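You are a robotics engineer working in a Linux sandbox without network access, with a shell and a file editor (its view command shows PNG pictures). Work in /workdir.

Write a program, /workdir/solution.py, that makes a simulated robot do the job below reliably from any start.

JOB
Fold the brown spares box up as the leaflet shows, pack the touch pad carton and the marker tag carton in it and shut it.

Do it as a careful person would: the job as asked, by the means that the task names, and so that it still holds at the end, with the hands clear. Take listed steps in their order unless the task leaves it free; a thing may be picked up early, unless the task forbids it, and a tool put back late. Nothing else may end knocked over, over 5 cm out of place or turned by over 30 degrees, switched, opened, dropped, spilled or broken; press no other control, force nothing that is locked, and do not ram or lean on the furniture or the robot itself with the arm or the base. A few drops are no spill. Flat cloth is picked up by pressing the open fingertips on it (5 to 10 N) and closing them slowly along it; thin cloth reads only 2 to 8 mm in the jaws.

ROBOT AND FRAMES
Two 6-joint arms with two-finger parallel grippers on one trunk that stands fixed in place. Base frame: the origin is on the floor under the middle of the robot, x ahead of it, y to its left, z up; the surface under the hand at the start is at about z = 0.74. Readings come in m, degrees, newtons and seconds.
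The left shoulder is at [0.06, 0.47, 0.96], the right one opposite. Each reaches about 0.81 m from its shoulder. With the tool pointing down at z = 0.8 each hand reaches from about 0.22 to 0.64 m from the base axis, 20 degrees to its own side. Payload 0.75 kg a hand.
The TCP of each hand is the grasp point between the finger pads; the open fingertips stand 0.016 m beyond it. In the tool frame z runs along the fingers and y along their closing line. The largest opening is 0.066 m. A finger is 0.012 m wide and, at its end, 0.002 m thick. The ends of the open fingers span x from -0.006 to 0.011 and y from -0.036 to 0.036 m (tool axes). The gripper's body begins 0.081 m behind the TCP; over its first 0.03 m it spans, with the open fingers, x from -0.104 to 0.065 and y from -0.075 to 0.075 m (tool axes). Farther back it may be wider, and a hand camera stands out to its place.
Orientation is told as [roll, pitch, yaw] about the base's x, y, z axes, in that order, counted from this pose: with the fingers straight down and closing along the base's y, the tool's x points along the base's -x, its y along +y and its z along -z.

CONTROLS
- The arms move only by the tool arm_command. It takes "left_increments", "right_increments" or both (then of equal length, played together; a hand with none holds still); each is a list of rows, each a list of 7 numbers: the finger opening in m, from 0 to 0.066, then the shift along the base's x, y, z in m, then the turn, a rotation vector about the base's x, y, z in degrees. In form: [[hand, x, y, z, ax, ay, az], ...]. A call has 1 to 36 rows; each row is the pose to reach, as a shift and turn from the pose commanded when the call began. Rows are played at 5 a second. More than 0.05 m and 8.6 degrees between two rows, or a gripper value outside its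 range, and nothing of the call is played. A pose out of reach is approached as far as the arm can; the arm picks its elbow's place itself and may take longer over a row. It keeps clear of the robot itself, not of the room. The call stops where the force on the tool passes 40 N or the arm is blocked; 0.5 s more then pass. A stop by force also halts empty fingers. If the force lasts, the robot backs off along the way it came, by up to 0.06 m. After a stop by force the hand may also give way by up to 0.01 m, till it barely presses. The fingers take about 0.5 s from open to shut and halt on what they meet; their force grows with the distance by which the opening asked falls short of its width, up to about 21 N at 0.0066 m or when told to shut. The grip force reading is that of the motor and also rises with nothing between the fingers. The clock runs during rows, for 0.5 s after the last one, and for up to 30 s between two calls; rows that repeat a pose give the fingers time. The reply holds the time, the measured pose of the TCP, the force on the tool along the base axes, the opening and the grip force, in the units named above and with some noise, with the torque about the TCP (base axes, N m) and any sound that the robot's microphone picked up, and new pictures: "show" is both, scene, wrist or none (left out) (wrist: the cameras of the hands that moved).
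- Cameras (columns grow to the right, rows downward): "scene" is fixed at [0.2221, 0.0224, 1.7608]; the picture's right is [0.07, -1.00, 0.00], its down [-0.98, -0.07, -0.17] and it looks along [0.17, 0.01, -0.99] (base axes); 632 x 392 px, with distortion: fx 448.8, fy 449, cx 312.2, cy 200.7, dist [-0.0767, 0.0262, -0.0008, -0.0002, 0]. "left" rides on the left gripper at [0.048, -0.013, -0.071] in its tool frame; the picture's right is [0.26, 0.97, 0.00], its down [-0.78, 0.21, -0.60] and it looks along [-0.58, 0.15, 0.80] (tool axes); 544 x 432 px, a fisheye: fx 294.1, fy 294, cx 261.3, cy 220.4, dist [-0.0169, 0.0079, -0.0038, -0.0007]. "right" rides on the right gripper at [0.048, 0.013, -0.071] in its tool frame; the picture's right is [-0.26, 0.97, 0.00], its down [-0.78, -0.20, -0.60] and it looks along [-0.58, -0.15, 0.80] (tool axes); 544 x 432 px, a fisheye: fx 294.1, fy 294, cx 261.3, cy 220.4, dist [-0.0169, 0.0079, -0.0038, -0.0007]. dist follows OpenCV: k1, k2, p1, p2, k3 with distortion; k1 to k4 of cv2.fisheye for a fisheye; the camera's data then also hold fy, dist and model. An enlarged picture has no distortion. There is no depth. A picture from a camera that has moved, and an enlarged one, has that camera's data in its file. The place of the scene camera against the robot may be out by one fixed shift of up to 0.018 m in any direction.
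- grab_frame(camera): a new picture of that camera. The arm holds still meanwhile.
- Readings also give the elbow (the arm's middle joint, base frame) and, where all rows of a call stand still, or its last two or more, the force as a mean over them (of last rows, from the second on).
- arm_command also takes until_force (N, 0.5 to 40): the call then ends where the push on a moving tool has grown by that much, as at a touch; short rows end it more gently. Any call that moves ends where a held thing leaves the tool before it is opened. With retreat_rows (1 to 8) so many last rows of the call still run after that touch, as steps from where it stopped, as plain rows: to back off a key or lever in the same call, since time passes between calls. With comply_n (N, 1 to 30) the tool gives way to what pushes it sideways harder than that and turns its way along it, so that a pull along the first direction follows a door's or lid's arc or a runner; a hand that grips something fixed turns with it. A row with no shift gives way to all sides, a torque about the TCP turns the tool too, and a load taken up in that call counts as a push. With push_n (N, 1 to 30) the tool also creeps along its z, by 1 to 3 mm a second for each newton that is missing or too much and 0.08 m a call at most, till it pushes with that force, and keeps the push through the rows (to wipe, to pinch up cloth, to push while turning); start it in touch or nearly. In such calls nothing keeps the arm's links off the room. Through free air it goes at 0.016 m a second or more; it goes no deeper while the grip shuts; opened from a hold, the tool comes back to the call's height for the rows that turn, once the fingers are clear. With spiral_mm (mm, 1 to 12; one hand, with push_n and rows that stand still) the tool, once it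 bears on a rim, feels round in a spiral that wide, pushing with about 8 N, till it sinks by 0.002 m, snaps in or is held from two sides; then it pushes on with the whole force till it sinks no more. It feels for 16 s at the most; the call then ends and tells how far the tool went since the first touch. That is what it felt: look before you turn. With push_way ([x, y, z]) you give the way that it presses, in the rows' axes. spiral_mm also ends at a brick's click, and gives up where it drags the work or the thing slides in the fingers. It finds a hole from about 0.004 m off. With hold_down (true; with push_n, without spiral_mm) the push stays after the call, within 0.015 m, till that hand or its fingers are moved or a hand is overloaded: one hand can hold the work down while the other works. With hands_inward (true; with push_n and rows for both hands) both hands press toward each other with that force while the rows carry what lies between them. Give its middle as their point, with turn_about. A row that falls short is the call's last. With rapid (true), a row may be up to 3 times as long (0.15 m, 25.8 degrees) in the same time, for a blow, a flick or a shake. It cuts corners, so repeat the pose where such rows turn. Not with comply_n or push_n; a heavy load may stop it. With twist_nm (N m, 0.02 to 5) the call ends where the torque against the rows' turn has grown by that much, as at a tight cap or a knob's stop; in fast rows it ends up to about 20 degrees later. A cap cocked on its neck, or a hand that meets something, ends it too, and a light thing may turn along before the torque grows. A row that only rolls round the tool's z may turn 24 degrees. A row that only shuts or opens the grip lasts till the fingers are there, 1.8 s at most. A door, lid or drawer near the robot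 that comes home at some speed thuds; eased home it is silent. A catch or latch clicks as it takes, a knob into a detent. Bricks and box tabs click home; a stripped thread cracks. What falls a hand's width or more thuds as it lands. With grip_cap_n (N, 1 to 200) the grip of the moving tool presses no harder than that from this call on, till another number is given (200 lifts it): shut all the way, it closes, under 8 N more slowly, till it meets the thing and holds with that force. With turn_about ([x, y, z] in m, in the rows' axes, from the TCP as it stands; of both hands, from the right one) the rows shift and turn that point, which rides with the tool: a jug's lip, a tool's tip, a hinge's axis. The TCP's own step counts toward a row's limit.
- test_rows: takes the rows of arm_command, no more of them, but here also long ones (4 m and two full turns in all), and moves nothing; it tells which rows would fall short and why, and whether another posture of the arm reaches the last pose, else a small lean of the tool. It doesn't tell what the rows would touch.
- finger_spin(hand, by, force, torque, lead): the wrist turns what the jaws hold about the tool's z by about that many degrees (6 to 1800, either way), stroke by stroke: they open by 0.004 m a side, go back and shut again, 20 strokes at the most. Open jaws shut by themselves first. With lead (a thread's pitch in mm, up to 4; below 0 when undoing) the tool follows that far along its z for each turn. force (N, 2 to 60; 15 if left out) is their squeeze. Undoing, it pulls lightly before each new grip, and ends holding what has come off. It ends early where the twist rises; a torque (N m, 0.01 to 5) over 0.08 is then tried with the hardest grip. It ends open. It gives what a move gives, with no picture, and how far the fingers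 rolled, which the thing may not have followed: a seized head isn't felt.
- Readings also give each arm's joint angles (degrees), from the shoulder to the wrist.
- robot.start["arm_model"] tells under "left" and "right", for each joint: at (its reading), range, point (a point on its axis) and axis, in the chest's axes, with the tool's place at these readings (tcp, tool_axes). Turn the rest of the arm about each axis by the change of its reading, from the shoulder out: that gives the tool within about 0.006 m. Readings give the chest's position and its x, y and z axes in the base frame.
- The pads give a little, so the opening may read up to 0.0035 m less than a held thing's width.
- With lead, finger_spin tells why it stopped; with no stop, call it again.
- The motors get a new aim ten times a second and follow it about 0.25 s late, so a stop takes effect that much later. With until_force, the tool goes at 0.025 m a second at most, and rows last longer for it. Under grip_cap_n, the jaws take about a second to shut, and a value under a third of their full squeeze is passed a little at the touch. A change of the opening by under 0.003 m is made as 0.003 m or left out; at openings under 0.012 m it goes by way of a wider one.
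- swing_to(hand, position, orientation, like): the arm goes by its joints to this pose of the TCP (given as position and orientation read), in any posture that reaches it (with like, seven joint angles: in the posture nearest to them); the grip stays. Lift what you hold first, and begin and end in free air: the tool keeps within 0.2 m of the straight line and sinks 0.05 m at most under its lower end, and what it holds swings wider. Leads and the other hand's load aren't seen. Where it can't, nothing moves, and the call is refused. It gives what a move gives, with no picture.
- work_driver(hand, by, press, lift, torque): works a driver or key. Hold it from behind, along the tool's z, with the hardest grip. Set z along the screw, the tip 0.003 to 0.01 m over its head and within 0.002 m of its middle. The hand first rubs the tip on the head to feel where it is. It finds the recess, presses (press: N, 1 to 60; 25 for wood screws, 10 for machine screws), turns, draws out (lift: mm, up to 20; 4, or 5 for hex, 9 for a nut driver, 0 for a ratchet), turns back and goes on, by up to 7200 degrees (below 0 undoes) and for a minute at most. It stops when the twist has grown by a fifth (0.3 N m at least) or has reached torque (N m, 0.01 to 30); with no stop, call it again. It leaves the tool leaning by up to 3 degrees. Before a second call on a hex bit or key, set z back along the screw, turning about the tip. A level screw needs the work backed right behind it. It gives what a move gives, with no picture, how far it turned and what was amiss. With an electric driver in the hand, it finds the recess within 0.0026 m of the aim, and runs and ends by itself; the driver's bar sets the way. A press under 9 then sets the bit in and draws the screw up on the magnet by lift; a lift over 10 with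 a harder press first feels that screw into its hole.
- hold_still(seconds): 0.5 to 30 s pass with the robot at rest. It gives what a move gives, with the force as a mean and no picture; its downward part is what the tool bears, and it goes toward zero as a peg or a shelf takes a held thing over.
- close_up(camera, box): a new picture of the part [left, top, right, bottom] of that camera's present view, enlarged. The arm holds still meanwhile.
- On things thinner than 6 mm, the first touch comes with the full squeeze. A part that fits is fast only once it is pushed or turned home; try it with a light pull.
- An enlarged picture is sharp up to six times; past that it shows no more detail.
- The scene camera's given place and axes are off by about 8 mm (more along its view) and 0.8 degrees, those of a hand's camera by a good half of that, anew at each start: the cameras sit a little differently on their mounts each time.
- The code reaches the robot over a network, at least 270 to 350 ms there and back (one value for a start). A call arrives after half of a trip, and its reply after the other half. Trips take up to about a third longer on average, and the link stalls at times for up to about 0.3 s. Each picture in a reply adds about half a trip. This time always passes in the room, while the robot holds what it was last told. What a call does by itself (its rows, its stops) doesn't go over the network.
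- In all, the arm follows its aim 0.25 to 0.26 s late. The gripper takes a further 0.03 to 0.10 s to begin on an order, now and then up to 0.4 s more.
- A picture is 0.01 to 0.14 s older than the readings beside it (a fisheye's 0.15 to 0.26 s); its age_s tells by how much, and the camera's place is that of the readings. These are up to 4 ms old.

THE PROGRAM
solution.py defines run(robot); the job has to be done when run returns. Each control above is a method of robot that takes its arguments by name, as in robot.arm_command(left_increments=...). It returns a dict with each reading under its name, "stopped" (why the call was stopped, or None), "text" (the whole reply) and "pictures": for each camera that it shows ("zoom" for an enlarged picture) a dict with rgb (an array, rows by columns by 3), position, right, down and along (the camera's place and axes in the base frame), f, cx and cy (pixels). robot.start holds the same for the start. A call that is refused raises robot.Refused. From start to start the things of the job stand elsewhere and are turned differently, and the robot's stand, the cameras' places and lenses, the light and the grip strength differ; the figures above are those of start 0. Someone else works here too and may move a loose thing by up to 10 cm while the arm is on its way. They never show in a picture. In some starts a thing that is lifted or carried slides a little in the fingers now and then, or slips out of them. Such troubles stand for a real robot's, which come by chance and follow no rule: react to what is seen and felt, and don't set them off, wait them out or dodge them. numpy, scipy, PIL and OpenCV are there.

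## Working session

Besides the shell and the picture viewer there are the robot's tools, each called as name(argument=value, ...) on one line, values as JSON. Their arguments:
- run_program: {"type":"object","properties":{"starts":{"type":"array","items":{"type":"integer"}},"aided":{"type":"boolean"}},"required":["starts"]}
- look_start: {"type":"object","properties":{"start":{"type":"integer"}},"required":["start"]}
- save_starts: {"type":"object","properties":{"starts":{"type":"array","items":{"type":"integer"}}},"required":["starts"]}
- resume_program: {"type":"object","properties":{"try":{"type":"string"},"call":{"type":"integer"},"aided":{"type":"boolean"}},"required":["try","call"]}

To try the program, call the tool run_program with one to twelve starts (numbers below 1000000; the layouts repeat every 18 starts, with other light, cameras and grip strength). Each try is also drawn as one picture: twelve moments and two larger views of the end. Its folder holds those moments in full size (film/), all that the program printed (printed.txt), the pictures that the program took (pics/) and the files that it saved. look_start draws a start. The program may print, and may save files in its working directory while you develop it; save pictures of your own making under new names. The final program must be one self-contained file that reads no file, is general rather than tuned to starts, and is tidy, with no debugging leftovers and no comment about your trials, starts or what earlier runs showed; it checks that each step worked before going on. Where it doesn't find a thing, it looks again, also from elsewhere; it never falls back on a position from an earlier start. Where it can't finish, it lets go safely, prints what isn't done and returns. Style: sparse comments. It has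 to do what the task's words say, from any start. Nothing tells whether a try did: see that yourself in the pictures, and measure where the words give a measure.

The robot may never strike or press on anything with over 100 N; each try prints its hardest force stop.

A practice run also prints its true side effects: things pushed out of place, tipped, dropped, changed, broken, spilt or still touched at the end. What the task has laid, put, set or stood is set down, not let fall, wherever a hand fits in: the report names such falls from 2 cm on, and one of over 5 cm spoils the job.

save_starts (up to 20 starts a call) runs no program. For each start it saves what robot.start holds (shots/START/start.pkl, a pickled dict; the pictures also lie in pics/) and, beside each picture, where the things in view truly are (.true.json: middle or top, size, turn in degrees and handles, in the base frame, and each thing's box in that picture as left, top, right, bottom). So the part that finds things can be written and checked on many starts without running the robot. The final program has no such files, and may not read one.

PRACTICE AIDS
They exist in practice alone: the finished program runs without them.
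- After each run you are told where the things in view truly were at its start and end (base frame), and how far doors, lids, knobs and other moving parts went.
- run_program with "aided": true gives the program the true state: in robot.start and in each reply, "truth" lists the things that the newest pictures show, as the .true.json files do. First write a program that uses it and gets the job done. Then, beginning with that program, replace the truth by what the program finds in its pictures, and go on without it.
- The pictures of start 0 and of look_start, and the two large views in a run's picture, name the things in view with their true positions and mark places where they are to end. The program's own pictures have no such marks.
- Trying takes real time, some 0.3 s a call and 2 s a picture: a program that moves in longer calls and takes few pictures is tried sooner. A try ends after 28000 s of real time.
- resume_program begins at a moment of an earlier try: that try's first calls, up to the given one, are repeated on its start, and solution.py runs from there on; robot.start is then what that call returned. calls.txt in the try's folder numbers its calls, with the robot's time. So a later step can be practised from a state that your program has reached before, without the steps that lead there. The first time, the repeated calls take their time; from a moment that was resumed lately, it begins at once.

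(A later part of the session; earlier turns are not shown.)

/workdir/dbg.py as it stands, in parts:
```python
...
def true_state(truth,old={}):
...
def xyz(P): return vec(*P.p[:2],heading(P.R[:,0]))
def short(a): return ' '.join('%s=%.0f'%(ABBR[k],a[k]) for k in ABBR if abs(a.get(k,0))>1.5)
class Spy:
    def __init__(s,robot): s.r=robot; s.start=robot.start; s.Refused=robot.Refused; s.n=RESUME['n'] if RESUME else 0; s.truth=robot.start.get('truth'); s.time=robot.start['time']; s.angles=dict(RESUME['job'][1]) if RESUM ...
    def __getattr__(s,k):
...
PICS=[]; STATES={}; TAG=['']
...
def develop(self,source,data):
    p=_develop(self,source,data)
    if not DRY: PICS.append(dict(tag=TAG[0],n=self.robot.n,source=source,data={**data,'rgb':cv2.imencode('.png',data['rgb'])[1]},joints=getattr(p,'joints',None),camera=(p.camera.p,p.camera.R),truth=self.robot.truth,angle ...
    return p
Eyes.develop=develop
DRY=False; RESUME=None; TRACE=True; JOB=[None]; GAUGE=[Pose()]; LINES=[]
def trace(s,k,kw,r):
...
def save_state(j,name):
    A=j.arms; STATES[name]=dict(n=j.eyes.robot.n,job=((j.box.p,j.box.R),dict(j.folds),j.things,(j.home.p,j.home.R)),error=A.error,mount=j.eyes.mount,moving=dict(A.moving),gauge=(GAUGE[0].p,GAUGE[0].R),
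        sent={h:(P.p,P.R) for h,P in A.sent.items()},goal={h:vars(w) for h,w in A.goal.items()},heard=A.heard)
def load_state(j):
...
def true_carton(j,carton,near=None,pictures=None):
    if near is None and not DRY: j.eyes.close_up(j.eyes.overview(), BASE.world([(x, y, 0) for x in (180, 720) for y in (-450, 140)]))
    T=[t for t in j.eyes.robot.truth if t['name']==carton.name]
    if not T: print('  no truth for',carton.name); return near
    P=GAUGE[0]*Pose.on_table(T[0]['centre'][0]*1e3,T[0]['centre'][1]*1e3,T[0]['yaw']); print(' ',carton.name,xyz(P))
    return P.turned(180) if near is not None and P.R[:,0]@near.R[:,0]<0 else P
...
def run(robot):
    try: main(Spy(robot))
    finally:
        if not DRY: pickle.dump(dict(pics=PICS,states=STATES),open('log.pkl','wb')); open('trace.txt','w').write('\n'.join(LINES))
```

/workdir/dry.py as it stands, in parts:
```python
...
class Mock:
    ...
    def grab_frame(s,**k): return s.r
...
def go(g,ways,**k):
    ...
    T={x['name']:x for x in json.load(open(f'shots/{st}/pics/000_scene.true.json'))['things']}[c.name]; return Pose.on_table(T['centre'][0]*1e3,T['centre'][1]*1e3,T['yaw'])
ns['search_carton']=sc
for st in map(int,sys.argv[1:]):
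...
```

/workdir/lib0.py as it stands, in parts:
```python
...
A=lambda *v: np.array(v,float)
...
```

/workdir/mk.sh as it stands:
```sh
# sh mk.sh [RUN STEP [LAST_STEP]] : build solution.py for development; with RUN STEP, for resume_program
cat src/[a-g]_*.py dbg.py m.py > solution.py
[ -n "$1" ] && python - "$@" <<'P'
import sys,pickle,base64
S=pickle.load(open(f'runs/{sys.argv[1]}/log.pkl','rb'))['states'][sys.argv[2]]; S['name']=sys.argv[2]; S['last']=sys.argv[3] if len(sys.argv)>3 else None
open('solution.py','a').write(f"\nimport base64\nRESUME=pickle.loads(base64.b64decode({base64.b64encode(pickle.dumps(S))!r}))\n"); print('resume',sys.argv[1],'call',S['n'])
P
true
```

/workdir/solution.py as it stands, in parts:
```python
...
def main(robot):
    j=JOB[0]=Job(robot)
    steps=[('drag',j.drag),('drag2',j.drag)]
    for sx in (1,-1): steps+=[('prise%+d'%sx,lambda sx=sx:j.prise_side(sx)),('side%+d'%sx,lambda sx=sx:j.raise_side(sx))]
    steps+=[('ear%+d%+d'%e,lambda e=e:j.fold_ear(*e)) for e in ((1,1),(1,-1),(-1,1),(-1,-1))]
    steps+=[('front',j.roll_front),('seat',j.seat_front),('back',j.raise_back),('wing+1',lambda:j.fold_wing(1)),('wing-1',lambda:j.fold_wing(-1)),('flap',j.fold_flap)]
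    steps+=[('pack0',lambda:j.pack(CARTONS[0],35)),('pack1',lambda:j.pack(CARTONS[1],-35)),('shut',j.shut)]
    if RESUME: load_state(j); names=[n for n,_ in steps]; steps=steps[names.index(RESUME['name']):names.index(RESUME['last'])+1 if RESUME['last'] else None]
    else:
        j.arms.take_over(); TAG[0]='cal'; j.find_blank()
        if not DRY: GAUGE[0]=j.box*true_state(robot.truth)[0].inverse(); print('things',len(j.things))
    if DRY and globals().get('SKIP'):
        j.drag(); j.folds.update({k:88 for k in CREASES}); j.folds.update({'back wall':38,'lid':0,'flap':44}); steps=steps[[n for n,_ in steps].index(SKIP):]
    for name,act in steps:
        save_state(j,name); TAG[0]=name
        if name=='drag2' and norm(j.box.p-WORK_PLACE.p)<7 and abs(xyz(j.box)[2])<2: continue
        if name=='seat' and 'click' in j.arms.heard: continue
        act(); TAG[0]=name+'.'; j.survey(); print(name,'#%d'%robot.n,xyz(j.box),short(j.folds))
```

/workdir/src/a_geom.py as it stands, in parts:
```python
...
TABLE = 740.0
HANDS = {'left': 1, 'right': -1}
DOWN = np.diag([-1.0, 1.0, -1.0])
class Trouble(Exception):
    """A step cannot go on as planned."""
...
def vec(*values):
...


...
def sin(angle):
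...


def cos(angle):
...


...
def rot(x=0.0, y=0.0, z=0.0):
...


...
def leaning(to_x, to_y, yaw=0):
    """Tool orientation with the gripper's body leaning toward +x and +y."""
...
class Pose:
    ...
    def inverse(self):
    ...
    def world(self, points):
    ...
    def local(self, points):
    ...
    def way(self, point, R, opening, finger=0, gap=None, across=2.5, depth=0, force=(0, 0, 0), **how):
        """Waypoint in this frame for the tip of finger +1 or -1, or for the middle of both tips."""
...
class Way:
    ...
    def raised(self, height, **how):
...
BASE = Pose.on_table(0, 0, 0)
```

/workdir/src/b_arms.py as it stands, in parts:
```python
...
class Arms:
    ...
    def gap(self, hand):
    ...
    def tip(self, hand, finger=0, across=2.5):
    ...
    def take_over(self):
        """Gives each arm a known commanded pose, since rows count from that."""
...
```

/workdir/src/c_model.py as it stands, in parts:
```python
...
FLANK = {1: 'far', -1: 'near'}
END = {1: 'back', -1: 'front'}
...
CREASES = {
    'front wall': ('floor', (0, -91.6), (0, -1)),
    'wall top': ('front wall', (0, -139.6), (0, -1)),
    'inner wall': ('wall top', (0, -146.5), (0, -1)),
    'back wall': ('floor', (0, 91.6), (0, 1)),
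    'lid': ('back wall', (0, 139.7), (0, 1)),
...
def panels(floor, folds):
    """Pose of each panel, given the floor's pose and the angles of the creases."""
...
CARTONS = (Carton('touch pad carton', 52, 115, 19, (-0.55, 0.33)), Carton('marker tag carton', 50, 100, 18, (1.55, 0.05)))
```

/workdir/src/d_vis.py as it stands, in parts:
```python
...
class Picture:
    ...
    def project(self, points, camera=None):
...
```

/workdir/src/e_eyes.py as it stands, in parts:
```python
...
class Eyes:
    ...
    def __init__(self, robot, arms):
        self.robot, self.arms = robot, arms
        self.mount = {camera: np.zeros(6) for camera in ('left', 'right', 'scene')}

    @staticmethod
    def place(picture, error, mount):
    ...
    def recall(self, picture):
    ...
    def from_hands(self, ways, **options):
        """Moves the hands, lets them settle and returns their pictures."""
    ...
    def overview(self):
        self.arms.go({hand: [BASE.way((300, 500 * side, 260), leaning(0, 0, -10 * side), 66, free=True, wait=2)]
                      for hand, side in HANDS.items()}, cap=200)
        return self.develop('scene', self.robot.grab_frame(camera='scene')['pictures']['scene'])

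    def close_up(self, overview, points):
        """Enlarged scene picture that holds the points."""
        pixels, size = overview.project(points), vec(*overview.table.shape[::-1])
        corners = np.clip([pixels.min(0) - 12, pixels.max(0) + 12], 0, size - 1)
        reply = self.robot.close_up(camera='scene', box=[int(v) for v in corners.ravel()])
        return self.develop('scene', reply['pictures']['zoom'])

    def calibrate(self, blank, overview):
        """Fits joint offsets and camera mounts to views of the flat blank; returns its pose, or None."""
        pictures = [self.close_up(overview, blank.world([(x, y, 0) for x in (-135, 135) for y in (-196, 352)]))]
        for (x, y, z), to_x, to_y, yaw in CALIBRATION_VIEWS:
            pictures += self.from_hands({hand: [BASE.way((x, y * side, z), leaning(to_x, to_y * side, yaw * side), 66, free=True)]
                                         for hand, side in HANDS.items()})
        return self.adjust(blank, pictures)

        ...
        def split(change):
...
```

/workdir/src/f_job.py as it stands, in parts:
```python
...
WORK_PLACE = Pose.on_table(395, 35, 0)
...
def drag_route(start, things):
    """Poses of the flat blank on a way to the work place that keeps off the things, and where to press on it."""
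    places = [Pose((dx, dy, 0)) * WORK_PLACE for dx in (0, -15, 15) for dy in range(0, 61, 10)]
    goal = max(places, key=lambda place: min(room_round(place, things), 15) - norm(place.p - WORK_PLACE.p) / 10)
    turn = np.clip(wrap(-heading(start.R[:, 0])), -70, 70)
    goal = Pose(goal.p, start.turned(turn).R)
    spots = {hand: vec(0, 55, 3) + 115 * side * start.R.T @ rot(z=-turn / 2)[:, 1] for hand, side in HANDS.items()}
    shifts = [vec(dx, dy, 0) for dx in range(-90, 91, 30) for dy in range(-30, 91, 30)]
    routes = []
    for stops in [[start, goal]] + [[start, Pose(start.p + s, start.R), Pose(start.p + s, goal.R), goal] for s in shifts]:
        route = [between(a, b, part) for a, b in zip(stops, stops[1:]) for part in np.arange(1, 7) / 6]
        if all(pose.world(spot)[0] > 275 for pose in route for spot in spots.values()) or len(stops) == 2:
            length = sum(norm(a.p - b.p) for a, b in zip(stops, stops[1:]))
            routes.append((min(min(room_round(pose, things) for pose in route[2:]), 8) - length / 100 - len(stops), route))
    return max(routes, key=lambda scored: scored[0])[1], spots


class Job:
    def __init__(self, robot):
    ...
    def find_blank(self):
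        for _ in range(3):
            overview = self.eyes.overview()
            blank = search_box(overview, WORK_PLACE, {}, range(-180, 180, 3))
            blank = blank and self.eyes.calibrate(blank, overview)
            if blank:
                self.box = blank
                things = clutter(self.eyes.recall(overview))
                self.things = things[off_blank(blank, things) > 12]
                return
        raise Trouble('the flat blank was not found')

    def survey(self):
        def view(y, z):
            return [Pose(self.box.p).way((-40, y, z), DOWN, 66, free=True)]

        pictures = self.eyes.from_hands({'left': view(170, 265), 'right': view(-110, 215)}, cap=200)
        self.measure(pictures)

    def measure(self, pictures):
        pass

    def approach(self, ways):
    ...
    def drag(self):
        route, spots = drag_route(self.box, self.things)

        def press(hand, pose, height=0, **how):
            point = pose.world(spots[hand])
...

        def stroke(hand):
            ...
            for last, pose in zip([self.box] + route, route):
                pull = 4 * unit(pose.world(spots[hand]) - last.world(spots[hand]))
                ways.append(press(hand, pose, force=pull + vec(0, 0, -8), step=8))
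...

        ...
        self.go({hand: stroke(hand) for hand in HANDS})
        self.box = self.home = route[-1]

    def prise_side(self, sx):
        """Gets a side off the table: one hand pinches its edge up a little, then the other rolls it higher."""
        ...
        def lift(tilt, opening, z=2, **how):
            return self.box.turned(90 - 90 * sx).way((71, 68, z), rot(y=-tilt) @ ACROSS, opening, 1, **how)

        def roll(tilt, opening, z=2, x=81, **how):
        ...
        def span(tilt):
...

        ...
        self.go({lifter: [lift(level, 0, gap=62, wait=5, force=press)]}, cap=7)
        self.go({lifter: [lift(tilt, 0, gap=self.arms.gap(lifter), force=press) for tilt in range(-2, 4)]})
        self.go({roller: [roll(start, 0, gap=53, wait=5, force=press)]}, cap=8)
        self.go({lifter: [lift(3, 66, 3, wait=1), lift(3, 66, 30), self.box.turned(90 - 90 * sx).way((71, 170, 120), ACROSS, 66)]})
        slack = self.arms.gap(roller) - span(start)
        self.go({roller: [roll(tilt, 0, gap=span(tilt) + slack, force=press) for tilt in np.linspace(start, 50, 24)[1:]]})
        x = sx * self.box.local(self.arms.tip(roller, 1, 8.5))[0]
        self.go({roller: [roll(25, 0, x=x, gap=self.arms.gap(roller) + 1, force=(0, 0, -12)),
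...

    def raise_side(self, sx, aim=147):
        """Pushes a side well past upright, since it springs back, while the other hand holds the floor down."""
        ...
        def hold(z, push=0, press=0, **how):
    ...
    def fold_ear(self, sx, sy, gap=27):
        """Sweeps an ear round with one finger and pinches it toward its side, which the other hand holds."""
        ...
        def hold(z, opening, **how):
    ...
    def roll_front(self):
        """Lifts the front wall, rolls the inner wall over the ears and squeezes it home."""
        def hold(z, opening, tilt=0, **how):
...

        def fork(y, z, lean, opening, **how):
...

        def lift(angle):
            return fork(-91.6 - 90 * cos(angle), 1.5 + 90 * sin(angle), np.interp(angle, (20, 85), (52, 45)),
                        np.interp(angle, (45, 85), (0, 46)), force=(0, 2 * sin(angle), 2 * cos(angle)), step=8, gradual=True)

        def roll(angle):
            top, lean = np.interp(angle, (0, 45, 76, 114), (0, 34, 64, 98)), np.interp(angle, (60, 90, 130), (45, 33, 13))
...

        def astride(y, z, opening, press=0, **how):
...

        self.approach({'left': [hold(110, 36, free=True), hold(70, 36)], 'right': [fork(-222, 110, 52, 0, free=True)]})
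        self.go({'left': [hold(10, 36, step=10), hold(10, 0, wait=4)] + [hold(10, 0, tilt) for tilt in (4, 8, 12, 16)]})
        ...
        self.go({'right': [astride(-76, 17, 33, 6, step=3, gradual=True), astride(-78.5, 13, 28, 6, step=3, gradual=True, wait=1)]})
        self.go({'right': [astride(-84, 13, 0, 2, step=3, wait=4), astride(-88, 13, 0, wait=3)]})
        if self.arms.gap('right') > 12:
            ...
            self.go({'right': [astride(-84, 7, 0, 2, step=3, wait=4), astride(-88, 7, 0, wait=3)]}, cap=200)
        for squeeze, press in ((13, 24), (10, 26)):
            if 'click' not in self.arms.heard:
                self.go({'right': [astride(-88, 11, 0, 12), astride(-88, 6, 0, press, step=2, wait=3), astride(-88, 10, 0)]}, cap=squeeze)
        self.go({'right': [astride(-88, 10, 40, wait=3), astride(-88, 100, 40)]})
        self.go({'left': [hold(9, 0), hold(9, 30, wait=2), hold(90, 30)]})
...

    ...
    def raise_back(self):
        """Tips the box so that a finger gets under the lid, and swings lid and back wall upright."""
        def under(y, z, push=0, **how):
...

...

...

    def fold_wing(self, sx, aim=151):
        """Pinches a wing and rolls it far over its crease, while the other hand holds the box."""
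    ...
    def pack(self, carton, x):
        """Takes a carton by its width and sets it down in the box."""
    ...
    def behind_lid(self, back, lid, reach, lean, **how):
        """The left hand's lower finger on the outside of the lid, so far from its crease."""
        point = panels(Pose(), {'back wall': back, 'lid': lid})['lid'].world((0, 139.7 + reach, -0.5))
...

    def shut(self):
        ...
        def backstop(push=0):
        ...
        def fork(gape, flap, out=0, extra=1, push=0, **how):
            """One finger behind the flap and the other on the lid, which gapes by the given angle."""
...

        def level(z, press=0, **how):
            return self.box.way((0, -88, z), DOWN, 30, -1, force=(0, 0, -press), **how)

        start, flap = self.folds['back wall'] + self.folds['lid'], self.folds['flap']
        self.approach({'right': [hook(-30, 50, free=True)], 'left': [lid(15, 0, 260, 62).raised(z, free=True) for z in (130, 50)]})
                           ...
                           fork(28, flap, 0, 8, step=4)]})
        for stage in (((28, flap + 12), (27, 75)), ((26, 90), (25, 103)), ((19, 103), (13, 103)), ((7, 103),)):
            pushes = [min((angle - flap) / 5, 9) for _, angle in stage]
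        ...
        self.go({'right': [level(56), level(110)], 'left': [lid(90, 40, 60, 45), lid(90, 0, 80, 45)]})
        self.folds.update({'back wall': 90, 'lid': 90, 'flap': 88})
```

```bash
cd /workdir && python - <<'E'
s=open('src/f_job.py').read()
def rep(a,b,c=1):
    global s
    assert s.count(a)>=1,a
    s=s.replace(a,b)
def cut(a,b,new):
    global s
    i=s.index(a); j=s.index(b,i); s=s[:i]+new+s[j:]
# drag
cut("    spots = {hand: vec(0, 55, 3)","    shifts =","""    axis = start.R.T @ rot(z=-turn / 2)[:, 1]
    for middle, half in ((135, 160), (100, 130), (55, 115)):
        spots = {hand: vec(0, middle, 3) + half * side * axis for hand, side in HANDS.items()}
        if abs(half * axis[0]) < 62 and start.world(spots['left'])[0] > 275:
            break
""")
rep("pull = 4 * unit","pull = 5 * unit")
rep("self.box = self.home = route[-1]","self.box = self.home = route[-1]")
# survey
cut("    def survey(self):","    def measure","""    def survey(self):
        def view(y, z, lean):
            return [Pose(self.box.p).way((-72, y, z), leaning(0, lean), 66, free=True)]

        pictures = self.eyes.from_hands({'left': view(330, 310, 30), 'right': view(-245, 248, -30)}, cap=200)
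        pictures.append(self.eyes.close_up(self.box.world([(x, y, z) for x in (-140, 140) for y in (-200, 355) for z in (0, 120)])))
        self.measure(pictures)

""")
# prise
rep("way((71, 68, z), rot(y=-tilt)","way((72.5, 68, z), rot(y=-tilt)")
cut("        self.go({lifter: [lift(tilt, 0, gap=self.arms.gap(lifter)","        self.go({lifter: [lift(3, 66, 3, wait=1)","""        self.go({lifter: [lift(tilt, 0, gap=self.arms.gap(lifter), force=press, wait=tilt < 0)
                          for tilt in (-2.8, -2.4, -2, -1.6, -1.2, -0.8, -0.4, 0, 1, 2, 3)]})
        if sx * self.box.local(self.arms.tip(lifter, -1))[0] < 129:
            raise Trouble('the edge slipped off the finger')
        self.go({roller: [roll(start, 0, gap=53, wait=5, force=press)]}, cap=8)
""")
rep("        self.go({roller: [roll(tilt, 0, gap=span(tilt) + slack, force=press) for tilt in np.linspace(start, 50, 24)[1:]]})\n",
"""        for tilts in np.split(np.linspace(start, 50, 24)[1:], [7]):
            if self.arms.gap(roller) < 30:
                raise Trouble('the edge slipped off the finger')
            self.go({roller: [roll(tilt, 0, gap=span(tilt) + slack, force=press) for tilt in tilts]})
""")
# front
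cut("        def lift(angle):\n            return fork(-91.6 - 90","        def roll(angle):","""        def lift(angle, out=0, **how):
            \"\"\"One finger on the inner wall's outside and, where that is curled already, the other on the front wall's.\"\"\"
            poses, lean = panels(Pose(), {**curl, 'front wall': angle}), np.interp(angle, (20, 85), (52, 45))
            point, wall = poses['inner wall'].world((0, -181.6, 0)), poses['front wall']
            opening = max(wall.local(point)[2] / sin(angle + 90 - lean) + out / 4, np.interp(angle, (45, 85), (0, 46)))
            return fork(*point[1:], lean, min(opening, 66), depth=-out, force=(0, 2 * sin(angle), 2 * cos(angle)), gradual=True, **how)

""")
cut("        self.approach({'left': [hold(110, 36, free=True), hold(70, 36)], 'right': [fork(-222","        self.go({'right': [astride(-84","""        start, curl = self.folds['front wall'], {name: self.folds[name] for name in ('wall top', 'inner wall')}
        if start < 25:
            curl = {}
            self.approach({'left': [hold(110, 36, free=True), hold(70, 36)], 'right': [fork(-222, 110, 52, 0, free=True)]})
            self.go({'left': [hold(10, 36, step=10), hold(10, 0, wait=4)] + [hold(10, 0, tilt) for tilt in (4, 8, 12, 16)]})
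            self.go({'right': [fork(-222, 58, 52, 0), fork(-177, 27, 52, 0, step=10)]})
            self.go({'left': [hold(10, 0, tilt) for tilt in (12, 8, 4, 0)] + [hold(7, 0, force=(0, 0, -16))]})
        else:
            self.approach({'left': [hold(110, 36, free=True), hold(70, 36)], 'right': [lift(start - 8, 70).raised(20, free=True)]})
            self.go({'left': [hold(10, 36, step=10), hold(10, 0, wait=4), hold(7, 0, force=(0, 0, -16))]})
            self.go({'right': [lift(start - 8, 50), lift(start - 8, 20, step=8)]})
        self.go({'right': [lift(angle, step=8) for angle in np.linspace(max(start, 20), 84, 9)]})
        self.go({'right': [roll(angle) for angle in (15, 30, 45, 60, 75, 90, 105, 120, 130) if angle > min(sum(curl.values()), 125)]})
        self.go({'right': [astride(-76, 16, 33, 6, step=3, gradual=True), astride(-78.5, 11, 28, 6, step=3, gradual=True, wait=1)]})
""")
cut("        self.go({'right': [astride(-84, 13","        for squeeze, press","""        self.go({'right': [astride(-84, 11, 0, 2, step=3, wait=4), astride(-88, 11, 0, wait=3)]})
        if self.arms.gap('right') > 12:
            self.go({'right': [astride(-78.5, 11, 28, wait=2), astride(-78.5, 7, 28, 8, step=3, wait=2)]})
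            self.go({'right': [astride(-84, 7, 0, 2, step=3, wait=4), astride(-88, 7, 0, wait=3)]})
""")
rep("[astride(-88, 11, 0, 12), astride(-88, 6, 0, press, step=2, wait=3), astride(-88, 10, 0)]","[astride(-88, 9, 0, 12), astride(-88, 4, 0, press, step=2, wait=3), astride(-88, 7, 0)]")
rep("[astride(-88, 10, 40, wait=3)","[astride(-88, 7, 40, wait=3)")
# shut
rep("The left hand's lower finger on the outside of the lid, so far from its crease.","The left hand's upper finger on the outside of the lid, so far from its crease.")
cut("        def level(z, press=0","        start, flap =","")
cut("        for stage in (((28","        self.folds.update({'back wall': 90","""        for stage in (((28, flap + 12), (27, 75)), ((26, 90), (25, 102)), ((19, 102), (14, 102), (10, 102))):
            pushes = [min((angle - flap) / 5, 9) for _, angle in stage]
            self.go({'right': [fork(*angles, push=push, step=4) for angles, push in zip(stage, pushes)],
                     'left': [backstop(push) for push in pushes]})
        self.go({'right': [fork(10, 94, push=3, step=3), fork(10, 88, extra=5, step=3), fork(10, 88, 8, 8).raised(15), fork(10, 88, 30, 8).raised(40)],
                 'left': [backstop(3), backstop()]})
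        self.go({'left': [lid(90, 40, 60, 45), lid(90, 0, 80, 45)]})
""")
rep("        self.folds.update({'back wall': 90, 'lid': 90, 'flap': 88})\n","""        self.folds.update({'back wall': 88, 'lid': 82, 'flap': 92})

    def press_lid(self):
        \"\"\"Presses the lid down till the other finger meets the front wall.\"\"\"
        def level(z, press=0, **how):
            return self.box.way((0, -87, z), DOWN, 30, -1, force=(0, 0, -press), **how)

        self.approach({'right': [level(140, free=True)]})
        self.go({'right': [level(95), level(60, 4, step=5), level(52, 8, step=3), level(52, 12, wait=3), level(56), level(110)]})
        self.folds.update({'back wall': 89, 'lid': 90, 'flap': 88})
""")
open('src/f_job.py','w').write(s)

s=open('src/e_eyes.py').read()
rep("""        return self.develop('scene', self.robot.grab_frame(camera='scene')['pictures']['scene'])""","""        return self.develop('scene', self.robot.grab_frame(camera='scene')['pictures']['scene'])""")
cut("    def close_up(self, overview, points):","        corners = np.clip","""    def close_up(self, points):
        \"\"\"Enlarged scene picture that holds the points.\"\"\"
        pixels, size = self.recall(self.scene).project(points), vec(*self.scene.table.shape[::-1])
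""")
rep("def calibrate(self, blank, overview):","def calibrate(self, blank):"); rep("self.close_up(overview, ","self.close_up(")
rep("""for camera in ('left', 'right', 'scene')}
""","""for camera in ('left', 'right', 'scene')}
        self.scene = self.develop('scene', robot.start['pictures']['scene'])
""")
open('src/e_eyes.py','w').write(s)
s=open('src/f_job.py').read(); rep("calibrate(blank, overview)","calibrate(blank)"); open('src/f_job.py','w').write(s)
s=open('dbg.py').read(); rep("j.eyes.close_up(j.eyes.overview(), BASE","j.eyes.overview(); j.eyes.close_up(BASE"); rep("if near is None and not DRY: j.eyes.overview();","if near is None and not DRY: j.eyes.overview();")
rep("    if not DRY: PICS.append(","    if not DRY and JOB[0]: PICS.append(")
rep("def __init__(s,robot): s.r=robot; s.start=robot.start;","def __init__(s,robot): s.r=robot; s.start=dict(robot.start,pictures={'scene':RESUME['scene']}) if RESUME else robot.start;")
rep("heard=A.heard)","heard=A.heard,scene={**j.eyes.scene.data,'rgb':None})")
rep("DRY=False; RESUME=None;","DRY=False; RESUME=None;")
rep("pictures={'scene':RESUME['scene']}","pictures={'scene':{**RESUME['scene'],'rgb':np.full((392,632,3),128,np.uint8)}}")
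open('dbg.py','w').write(s)
E
cat > m.py <<'E'
_run=run
def run(robot):
    try: main(Spy(robot))
    finally:
        if not DRY: pickle.dump(dict(pics=PICS,states=STATES),open('log.pkl','wb')); open('trace.txt','w').write('\n'.join(LINES))
Job.measure=use_truth; Job.find_carton=Job.check_carton=true_carton
def main(robot):
    j=JOB[0]=Job(robot); f=j.folds
    def placed(): return j.home is not WORK_PLACE and abs(j.box.p-j.home.p).max()<9 and abs(xyz(j.box)[2])<2.5
    steps=[('drag',j.drag,placed)]
    for sx in (1,-1): steps+=[('prise%+d'%sx,lambda sx=sx:j.prise_side(sx),lambda sx=sx:j.folds[FLANK[sx]+' side']>15),('side%+d'%sx,lambda sx=sx:j.raise_side(sx),lambda sx=sx:j.folds[FLANK[sx]+' side']>78)]
    steps+=[('ear%+d%+d'%e,lambda e=e:j.fold_ear(*e),lambda e=e:j.folds[f'{FLANK[e[0]]} {END[e[1]]} ear']>72) for e in ((1,1),(1,-1),(-1,1),(-1,-1))]
    steps+=[('front',j.roll_front,lambda:j.folds['front wall']>80),('seat',j.seat_front,lambda:DRY or 'click' in j.arms.heard),('back',j.raise_back,lambda:j.folds['back wall']>25)]
    steps+=[('wing%+d'%sx,lambda sx=sx:j.fold_wing(sx),lambda sx=sx:j.folds[FLANK[sx]+' wing']>76) for sx in (1,-1)]+[('flap',j.fold_flap,lambda:j.folds['flap']>30)]
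    steps+=[('pack0',lambda:j.pack(CARTONS[0],35),None),('pack1',lambda:j.pack(CARTONS[1],-35),None),('shut',j.shut,None),('press',j.press_lid,None)]
    names=[s[0] for s in steps]
    if RESUME: load_state(j); steps=steps[names.index(RESUME['name']):names.index(RESUME['last'])+1 if RESUME['last'] else None]
    else:
        j.arms.take_over(); TAG[0]='cal'; j.find_blank()
        if not DRY: GAUGE[0]=j.box*true_state(robot.truth)[0].inverse()
        TAG[0]='cal.'; j.survey()
    if DRY and globals().get('SKIP'):
        j.drag(); j.survey(); j.folds.update({k:88 for k in CREASES}); j.folds.update({'back wall':38,'lid':0,'flap':44}); steps=steps[names.index(SKIP):]
    for name,act,done in steps:
        save_state(j,name)
        for k in range(5 if name=='drag' else 3 if done else 1):
            if done and done(): break
            TAG[0]=name
            try: act()
            except Trouble as t: print('  trouble',t); j.let_go()
            TAG[0]=name+'.'; j.survey(); LINES.append('== %s #%d %s %s'%(name,robot.n,xyz(j.box),short(j.folds)))
            if k or name in('drag','shut','press'): print(LINES[-1])
        if done and not done(): print('FAILED',name); return
E
python - <<'E'
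s=open('/workdir/src/f_job.py').read()
s=s.replace("""    # Steps

""","""    def let_go(self):
        \"\"\"Eases and opens both hands, and draws them back clear of the work.\"\"\"
        ways = {}
        for hand in HANDS:
            here = replace(self.arms.here(hand), opening=min(self.arms.gap(hand) + 25, 66))
            back = replace(here, point=here.point - 50 * here.R[:, 2], step=10)
            ways[hand] = [here.raised(2, wait=3), back, back.raised(max(TABLE + 130 - back.point[2], 0))]
        self.go(ways, cap=200)

    # Steps

""")
open('/workdir/src/f_job.py','w').write(s)
E
sh mk.sh; (python dry.py 17 0 2>&1 | cut -c1-200 > v/d1.txt &  python dry.py 14 4 2>&1 | cut -c1-200 > v/d2.txt; wait); cat v/d1.txt v/d2.txt
```

```text
17   let_go:821 l:f+1-table:-7 l:f-1-table:-4 r:f+1-table:-13 r:f-1-table:-16
0   prise_side:864 r-JOINT:[ 42.  67.  40.  23.  59. -57.]
0   let_go:821 r-JOINT:[ 42.  66.  42.  22.  59. -58.] l:f+1-table:-5 r:f+1-table:-14 r:f-1-table:-17
dry done
14   let_go:821 l:f+1-table:-7 l:f-1-table:-4 r:f+1-table:-13 r:f-1-table:-16 r:f-1-marker:0
4   prise_side:864 l-JOINT:[ 38.  67.  35.   2.  80. 128.] r-JOINT:[ 37.  66.  42.  24.  60. -62.]
4   prise_side:866 l-JOINT:[ 38.  67.  36.   2.  79. 128.]
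4   prise_side:867 l-JOINT:[ 38.  65.  39.   2.  77. 128.]
4   let_go:821 r-JOINT:[ 37.  65.  44.  23.  60. -63.] l:f+1-table:-7 l:f-1-table:-5 r:f+1-table:-14 r:f-1-table:-16
dry done
```

```bash
cd /workdir && sed -i 's/for dx in (0, -15, 15) for dy in range(0, 61, 10)/for dx in (0, -15) for dy in range(0, 41, 10)/' src/f_job.py && sed -i 's/o if o>0 or s.r\[h+._opening.\]<0.05 else 0.06/o if o>0 or s.r[h+"_opening"]<0.05 else 0.062 if s.r[h+"_opening"]>0.06 else 0.052/' dry.py && sed -i "s/^ns\['search_carton'\]=sc/ns['search_carton']=sc; ns['clutter']=lambda p:np.vstack([Pose(U[1],U[0]).world(np.array([(x,y,0) for x in (-25,0,25) for y in (-55,0,55)])*(1,1 if n!='ball' else .5,1)) for n,(b,U) in OBS.items() if n!='leaflet'])/" dry.py; sh mk.sh; (python dry.py 17 0 2>&1 | cut -c1-200 > v/d1.txt &  python dry.py 14 4 2>&1 | cut -c1-200 > v/d2.txt; wait); cat v/d1.txt v/d2.txt
```

```text
17 fetch marker tag carton [ 233. -246.  740.] [ 360. -260.  848.]
dry done
14   raise_side:910 r-JOINT:[58. 40. 97.  6. 14. 53.]
14   raise_side:911 r-JOINT:[58. 40. 97.  6. 14. 53.]
14   raise_side:923 r-JOINT:[58. 40. 97.  6. 14. 53.]
14 fetch marker tag carton [589. -59. 740.] [ 380. -180.  848.]
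dry done
```

run_program(starts=[17,14,12], aided=true)

```text
start 17: the program ran to its end; ended at 699 s after 191 calls; force stops 0; side effects: none; picture: runs/044_start17/film.png
truly, at the start (base frame, m): brown spares box middle [0.339, 0.039, 0.741], turned 26.0 degrees; touch pad carton middle [0.492, -0.244, 0.749], turned -71.0 degrees; brown spares box inside top [0.339, 0.04, 0.743], turned 26.0 degrees; marker tag carton middle [0.233, -0.246, 0.749], turned 28.0 degrees; brown spares box left side middle [0.24, -0.01, 0.741], turned to 0.0 degrees (shut 90.0, open 0.0); tennis ball middle [0.292, -0.426, 0.777], turned -55.0 degrees; brown spares box left front ear middle [0.293, -0.116, 0.741], turned to -0.0 degrees (shut 90.0, open 0.0); brown spares box front wall middle [0.391, -0.065, 0.741], turned to -0.0 degrees (shut 90.0, open 0.0); brown spares box left back ear middle [0.189, 0.093, 0.741], turned to 0.0 degrees (shut 90.0, open 0.0); brown spares box back wall middle [0.288, 0.142, 0.741], turned to -0.0 degrees (shut 90.0, open 0.0); brown spares box wall top middle [0.403, -0.089, 0.741], turned to -0.0 degrees (shut 90.0, open 0.0); brown spares box right side middle [0.439, 0.088, 0.741], turned to 0.0 degrees (shut 90.0, open 0.0); small black dish middle [0.292, -0.426, 0.75], turned -55.0 degrees; brown spares box inner wall middle [0.415, -0.114, 0.741], turned to 0.0 degrees (shut 90.0, open 0.0); brown spares box right front ear middle [0.491, -0.017, 0.741], turned to -0.0 degrees (shut 90.0, open 0.0); brown spares box right back ear middle [0.387, 0.191, 0.741], turned to 0.0 degrees (shut 90.0, open 0.0)
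truly, at the end (base frame, m): brown spares box middle [0.39, 0.039, 0.741], turned 1.0 degrees; brown spares box wall top middle [0.392, -0.049, 0.79], turned to 83.3 degrees (shut 90.0, open 0.0); brown spares box front wall middle [0.392, -0.053, 0.766], turned to 89.4 degrees (shut 90.0, open 0.0); brown spares box lid flap middle [0.392, -0.041, 0.77], turned to 86.9 degrees (shut 90.0, open 0.0); brown spares box inner wall middle [0.392, -0.046, 0.767], turned to 95.9 degrees (shut 90.0, open 0.0); tennis ball middle [0.292, -0.426, 0.777], turned -55.0 degrees; small black dish middle [0.292, -0.426, 0.75], turned -55.0 degrees; brown spares box lid middle [0.39, 0.046, 0.79], turned to 92.6 degrees (shut 90.0, open 0.0); brown spares box left lid wing middle [0.307, 0.041, 0.771], turned to 87.7 degrees (shut 90.0, open 0.0); brown spares box left side middle [0.303, 0.037, 0.766], turned to 89.4 degrees (shut 90.0, open 0.0); brown spares box right lid wing middle [0.472, 0.045, 0.771], turned to 87.8 degrees (shut 90.0, open 0.0); brown spares box right side middle [0.476, 0.041, 0.766], turned to 89.8 degrees (shut 90.0, open 0.0); brown spares box back wall middle [0.388, 0.132, 0.766], turned to 87.3 degrees (shut 90.0, open 0.0)
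truly, parts that move: brown spares box left side turns from 90 (shut) to 0 (open) degrees: 0 at the start, 0 to 144.2 on the way, 89.4 at the end; brown spares box left front ear turns from 90 (shut) to 0 (open) degrees: -0 at the start, -22.2 to 152 on the way, 89.6 at the end; brown spares box front wall turns from 90 (shut) to 0 (open) degrees: -0 at the start, -0 to 90.6 on the way, 89.4 at the end; brown spares box left back ear turns from 90 (shut) to 0 (open) degrees: 0 at the start, -22.2 to 149.3 on the way, 89.4 at the end; brown spares box back wall turns from 90 (shut) to 0 (open) degrees: -0 at the start, -2.3 to 90.5 on the way, 87.3 at the end; brown spares box wall top turns from 90 (shut) to 0 (open) degrees: -0 at the start, -0 to 98 on the way, 83.3 at the end; brown spares box right side turns from 90 (shut) to 0 (open) degrees: 0 at the start, 0 to 158.6 on the way, 89.8 at the end; brown spares box inner wall turns from 90 (shut) to 0 (open) degrees: 0 at the start, 0 to 109.6 on the way, 95.9 at the end
== drag #19 [394.6  37.   12.5] 
== drag #23 [396.5  38.5   6. ] 
== drag #27 [398.5  36.3   2.4] 
  #112 ['heard: click, click']
  touch pad carton [ 491.  -245.7  -71.4]
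  touch pad carton [ 491.  -245.7  -71.4]
  marker tag carton [ 232.  -245.7   27.6]
  marker tag carton [ 357.1 -241.7   13.6]
  marker tag carton [ 357.1 -241.7   13.6]
== shut #187 [390.9  37.9   0.9] Ns=89 Fs=90 NF=90 FF=90 NB=89 FB=89 fw=89 wt=83 iw=96 bw=86 lid=83 Nw=88 Fw=88 fl=91
== press #191 [391.   38.1   0.9] Ns=89 Fs=90 NF=90 FF=90 NB=89 FB=89 fw=89 wt=83 iw=96 bw=87 lid=93 Nw=88 Fw=88 fl=87

start 14: the program ran to its end; ended at 787 s after 213 calls; force stops 0; side effects: none; picture: runs/044_start14/film.png
truly, at the start (base frame, m): brown spares box middle [0.397, 0.082, 0.741], turned 64.0 degrees; touch pad carton middle [0.555, -0.218, 0.749], turned 45.0 degrees; brown spares box inside top [0.396, 0.083, 0.743], turned 64.0 degrees; marker tag carton middle [0.589, -0.059, 0.749], turned -31.0 degrees; brown spares box right side middle [0.447, 0.181, 0.741], turned to 0.0 degrees (shut 90.0, open 0.0); brown spares box right back ear middle [0.343, 0.232, 0.741], turned to 0.0 degrees (shut 90.0, open 0.0); brown spares box back wall middle [0.294, 0.134, 0.741], turned to -0.0 degrees (shut 90.0, open 0.0); brown spares box right front ear middle [0.552, 0.129, 0.741], turned to -0.0 degrees (shut 90.0, open 0.0); brown spares box front wall middle [0.501, 0.03, 0.741], turned to -0.0 degrees (shut 90.0, open 0.0); brown spares box left side middle [0.348, -0.017, 0.741], turned to 0.0 degrees (shut 90.0, open 0.0); brown spares box right lid wing middle [0.237, 0.274, 0.741], turned to 0.0 degrees (shut 90.0, open 0.0); brown spares box left back ear middle [0.245, 0.034, 0.741], turned to 0.0 degrees (shut 90.0, open 0.0); brown spares box lid middle [0.195, 0.183, 0.741], turned to 0.0 degrees (shut 90.0, open 0.0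); brown spares box wall top middle [0.525, 0.018, 0.741], turned to -0.0 degrees (shut 90.0, open 0.0); brown spares box inner wall middle [0.55, 0.006, 0.741], turned to 0.0 degrees (shut 90.0, open 0.0); brown spares box left front ear middle [0.453, -0.069, 0.741], turned to -0.0 degrees (shut 90.0, open 0.0)
truly, at the end (base frame, m): brown spares box middle [0.399, 0.021, 0.741], turned -1.0 degrees; touch pad carton middle [0.435, 0.025, 0.752], turned 179.0 degrees; brown spares box inside top [0.399, 0.023, 0.743], turned -1.0 degrees; marker tag carton middle [0.364, 0.023, 0.752], turned 180.0 degrees; brown spares box wall top middle [0.398, -0.068, 0.79], turned to 82.6 degrees (shut 90.0, open 0.0); brown spares box front wall middle [0.398, -0.071, 0.766], turned to 89.4 degrees (shut 90.0, open 0.0); brown spares box lid flap middle [0.4, 0.088, 0.961], turned to 37.0 degrees (shut 90.0, open 0.0); brown spares box inner wall middle [0.398, -0.064, 0.767], turned to 96.4 degrees (shut 90.0, open 0.0); brown spares box lid middle [0.401, 0.123, 0.864], turned to 50.8 degrees (shut 90.0, open 0.0); brown spares box left lid wing middle [0.317, 0.105, 0.863], turned to 86.7 degrees (shut 90.0, open 0.0); brown spares box left side middle [0.312, 0.022, 0.766], turned to 89.5 degrees (shut 90.0, open 0.0); brown spares box right lid wing middle [0.484, 0.102, 0.863], turned to 85.7 degrees (shut 90.0, open 0.0); box leaflet middle [0.624, 0.387, 0.873], turned -56.0 degrees; brown spares box right side middle [0.486, 0.02, 0.766], turned to 88.9 degrees (shut 90.0, open 0.0); brown spares box left back ear middle [0.341, 0.111, 0.766], turned to 89.0 degrees (shut 90.0, open 0.0); brown spares box back wall middle [0.401, 0.127, 0.761], turned to 52.2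 degrees (shut 90.0, open 0.0)
truly, parts that move: brown spares box right side turns from 90 (shut) to 0 (open) degrees: 0 at the start, 0 to 151 on the way, 88.9 at the end; brown spares box right back ear turns from 90 (shut) to 0 (open) degrees: 0 at the start, -44.5 to 153.3 on the way, 88.2 at the end; brown spares box back wall turns from 90 (shut) to 0 (open) degrees: -0 at the start, -2.2 to 90.5 on the way, 52.2 at the end; brown spares box right front ear turns from 90 (shut) to 0 (open) degrees: -0 at the start, -44.6 to 153.7 on the way, 89.6 at the end; brown spares box front wall turns from 90 (shut) to 0 (open) degrees: -0 at the start, -0 to 90.5 on the way, 89.4 at the end; brown spares box left side turns from 90 (shut) to 0 (open) degrees: 0 at the start, 0 to 140.5 on the way, 89.5 at the end; brown spares box right lid wing turns from 90 (shut) to 0 (open) degrees: 0 at the start, 0 to 146.3 on the way, 85.7 at the end; brown spares box left back ear turns from 90 (shut) to 0 (open) degrees: 0 at the start, -12.4 to 152.6 on the way, 89 at the end
== drag #20 [409.   39.   19.2] 
== drag #25 [414.7  39.4   8.1] 
== drag #30 [405.8  39.9   6.5] 
== drag #34 [400.   38.2   3.8] 
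== drag #38 [399.8  37.    1.7] 
== prise+1 #60 [397.6  37.    1.9] Fs=30
  #133 ['heard: click, click']
  touch pad carton [ 553.5 -215.6   45.1]
  touch pad carton [ 553.5 -215.6   45.1]
  marker tag carton [598.1 -66.4 -23.9]
  marker tag carton [ 407.4 -177.9  -23.9]
  marker tag carton [ 407.4 -177.9  -23.9]
== shut #209 [397.   23.   -0.7] Ns=90 Fs=89 NF=90 FF=90 NB=89 FB=88 fw=89 wt=83 iw=96 bw=52 lid=51 Nw=87 Fw=86 fl=37
== press #213 [397.   23.   -0.7] Ns=90 Fs=89 NF=90 FF=90 NB=89 FB=88 fw=89 wt=83 iw=96 bw=52 lid=51 Nw=87 Fw=86 fl=37

start 12: the program ran to its end; ended at 693 s after 187 calls; force stops 0; side effects: none; picture: runs/044_start12/film.png
truly, at the start (base frame, m): brown spares box middle [0.441, 0.029, 0.741], turned 6.0 degrees; touch pad carton middle [0.342, -0.258, 0.749], turned 114.0 degrees; brown spares box inside top [0.44, 0.03, 0.743], turned 6.0 degrees; marker tag carton middle [0.575, -0.221, 0.749], turned 92.0 degrees; tennis ball middle [0.499, -0.36, 0.777], turned -78.0 degrees; small black dish middle [0.499, -0.36, 0.75], turned -78.0 degrees; brown spares box inner wall middle [0.46, -0.14, 0.741], turned to 0.0 degrees (shut 90.0, open 0.0); brown spares box left side middle [0.331, 0.016, 0.741], turned to 0.0 degrees (shut 90.0, open 0.0); brown spares box left back ear middle [0.318, 0.131, 0.741], turned to 0.0 degrees (shut 90.0, open 0.0); brown spares box wall top middle [0.457, -0.113, 0.741], turned to -0.0 degrees (shut 90.0, open 0.0); brown spares box left front ear middle [0.344, -0.1, 0.741], turned to -0.0 degrees (shut 90.0, open 0.0); brown spares box front wall middle [0.454, -0.086, 0.741], turned to -0.0 degrees (shut 90.0, open 0.0); brown spares box back wall middle [0.428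, 0.144, 0.741], turned to -0.0 degrees (shut 90.0, open 0.0); brown spares box right front ear middle [0.564, -0.076, 0.741], turned to -0.0 degrees (shut 90.0, open 0.0); brown spares box left lid wing middle [0.315, 0.246, 0.741], turned to 0.0 degrees (shut 90.0, open 0.0); brown spares box lid middle [0.415, 0.254, 0.741], turned to 0.0 degrees (shut 90.0, open 0.0)
truly, at the end (base frame, m): brown spares box wall top middle [0.398, -0.046, 0.79], turned to 84.1 degrees (shut 90.0, open 0.0); brown spares box front wall middle [0.398, -0.05, 0.766], turned to 89.4 degrees (shut 90.0, open 0.0); brown spares box lid flap middle [0.398, -0.038, 0.77], turned to 87.0 degrees (shut 90.0, open 0.0); brown spares box inner wall middle [0.398, -0.042, 0.767], turned to 95.0 degrees (shut 90.0, open 0.0); tennis ball middle [0.499, -0.36, 0.777], turned -78.0 degrees; brown spares box lid middle [0.398, 0.049, 0.79], turned to 92.6 degrees (shut 90.0, open 0.0); small black dish middle [0.499, -0.36, 0.75], turned -78.0 degrees; brown spares box left lid wing middle [0.315, 0.046, 0.771], turned to 87.7 degrees (shut 90.0, open 0.0); brown spares box left side middle [0.311, 0.043, 0.766], turned to 89.2 degrees (shut 90.0, open 0.0); brown spares box right side middle [0.485, 0.042, 0.766], turned to 90.0 degrees (shut 90.0, open 0.0); brown spares box back wall middle [0.398, 0.135, 0.766], turned to 87.3 degrees (shut 90.0, open 0.0)
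truly, parts that move: brown spares box inner wall turns from 90 (shut) to 0 (open) degrees: 0 at the start, 0 to 110.4 on the way, 95 at the end; brown spares box left side turns from 90 (shut) to 0 (open) degrees: 0 at the start, 0 to 143.4 on the way, 89.2 at the end; brown spares box left back ear turns from 90 (shut) to 0 (open) degrees: 0 at the start, -20.1 to 153.2 on the way, 89.4 at the end; brown spares box wall top turns from 90 (shut) to 0 (open) degrees: -0 at the start, -0 to 98.1 on the way, 84.1 at the end; brown spares box left front ear turns from 90 (shut) to 0 (open) degrees: -0 at the start, -20.1 to 152.3 on the way, 89.6 at the end; brown spares box front wall turns from 90 (shut) to 0 (open) degrees: -0 at the start, -0 to 90.6 on the way, 89.4 at the end; brown spares box back wall turns from 90 (shut) to 0 (open) degrees: -0 at the start, -2.2 to 90.6 on the way, 87.3 at the end; brown spares box right front ear turns from 90 (shut) to 0 (open) degrees: -0 at the start, -61.8 to 151.1 on the way, 89.6 at the end
== drag #19 [412.9  34.4   2.9] 
== drag #23 [406.   35.6   1.8] 
== drag #27 [403.9  36.7   1.4] 
  #112 ['heard: click, click']
  touch pad carton [ 341.5 -258.9  113.7]
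  touch pad carton [ 341.5 -258.9  113.7]
  marker tag carton [ 574.7 -223.3   91.7]
  marker tag carton [ 574.7 -223.3   91.7]
== shut #183 [399.4  40.1  -0.5] Ns=89 Fs=90 NF=90 FF=90 NB=89 FB=89 fw=89 wt=84 iw=95 bw=86 lid=82 Nw=88 Fw=88 fl=91
== press #187 [399.4  41.   -0.5] Ns=89 Fs=90 NF=90 FF=90 NB=89 FB=89 fw=89 wt=84 iw=95 bw=87 lid=93 Nw=88 Fw=88 fl=87
```

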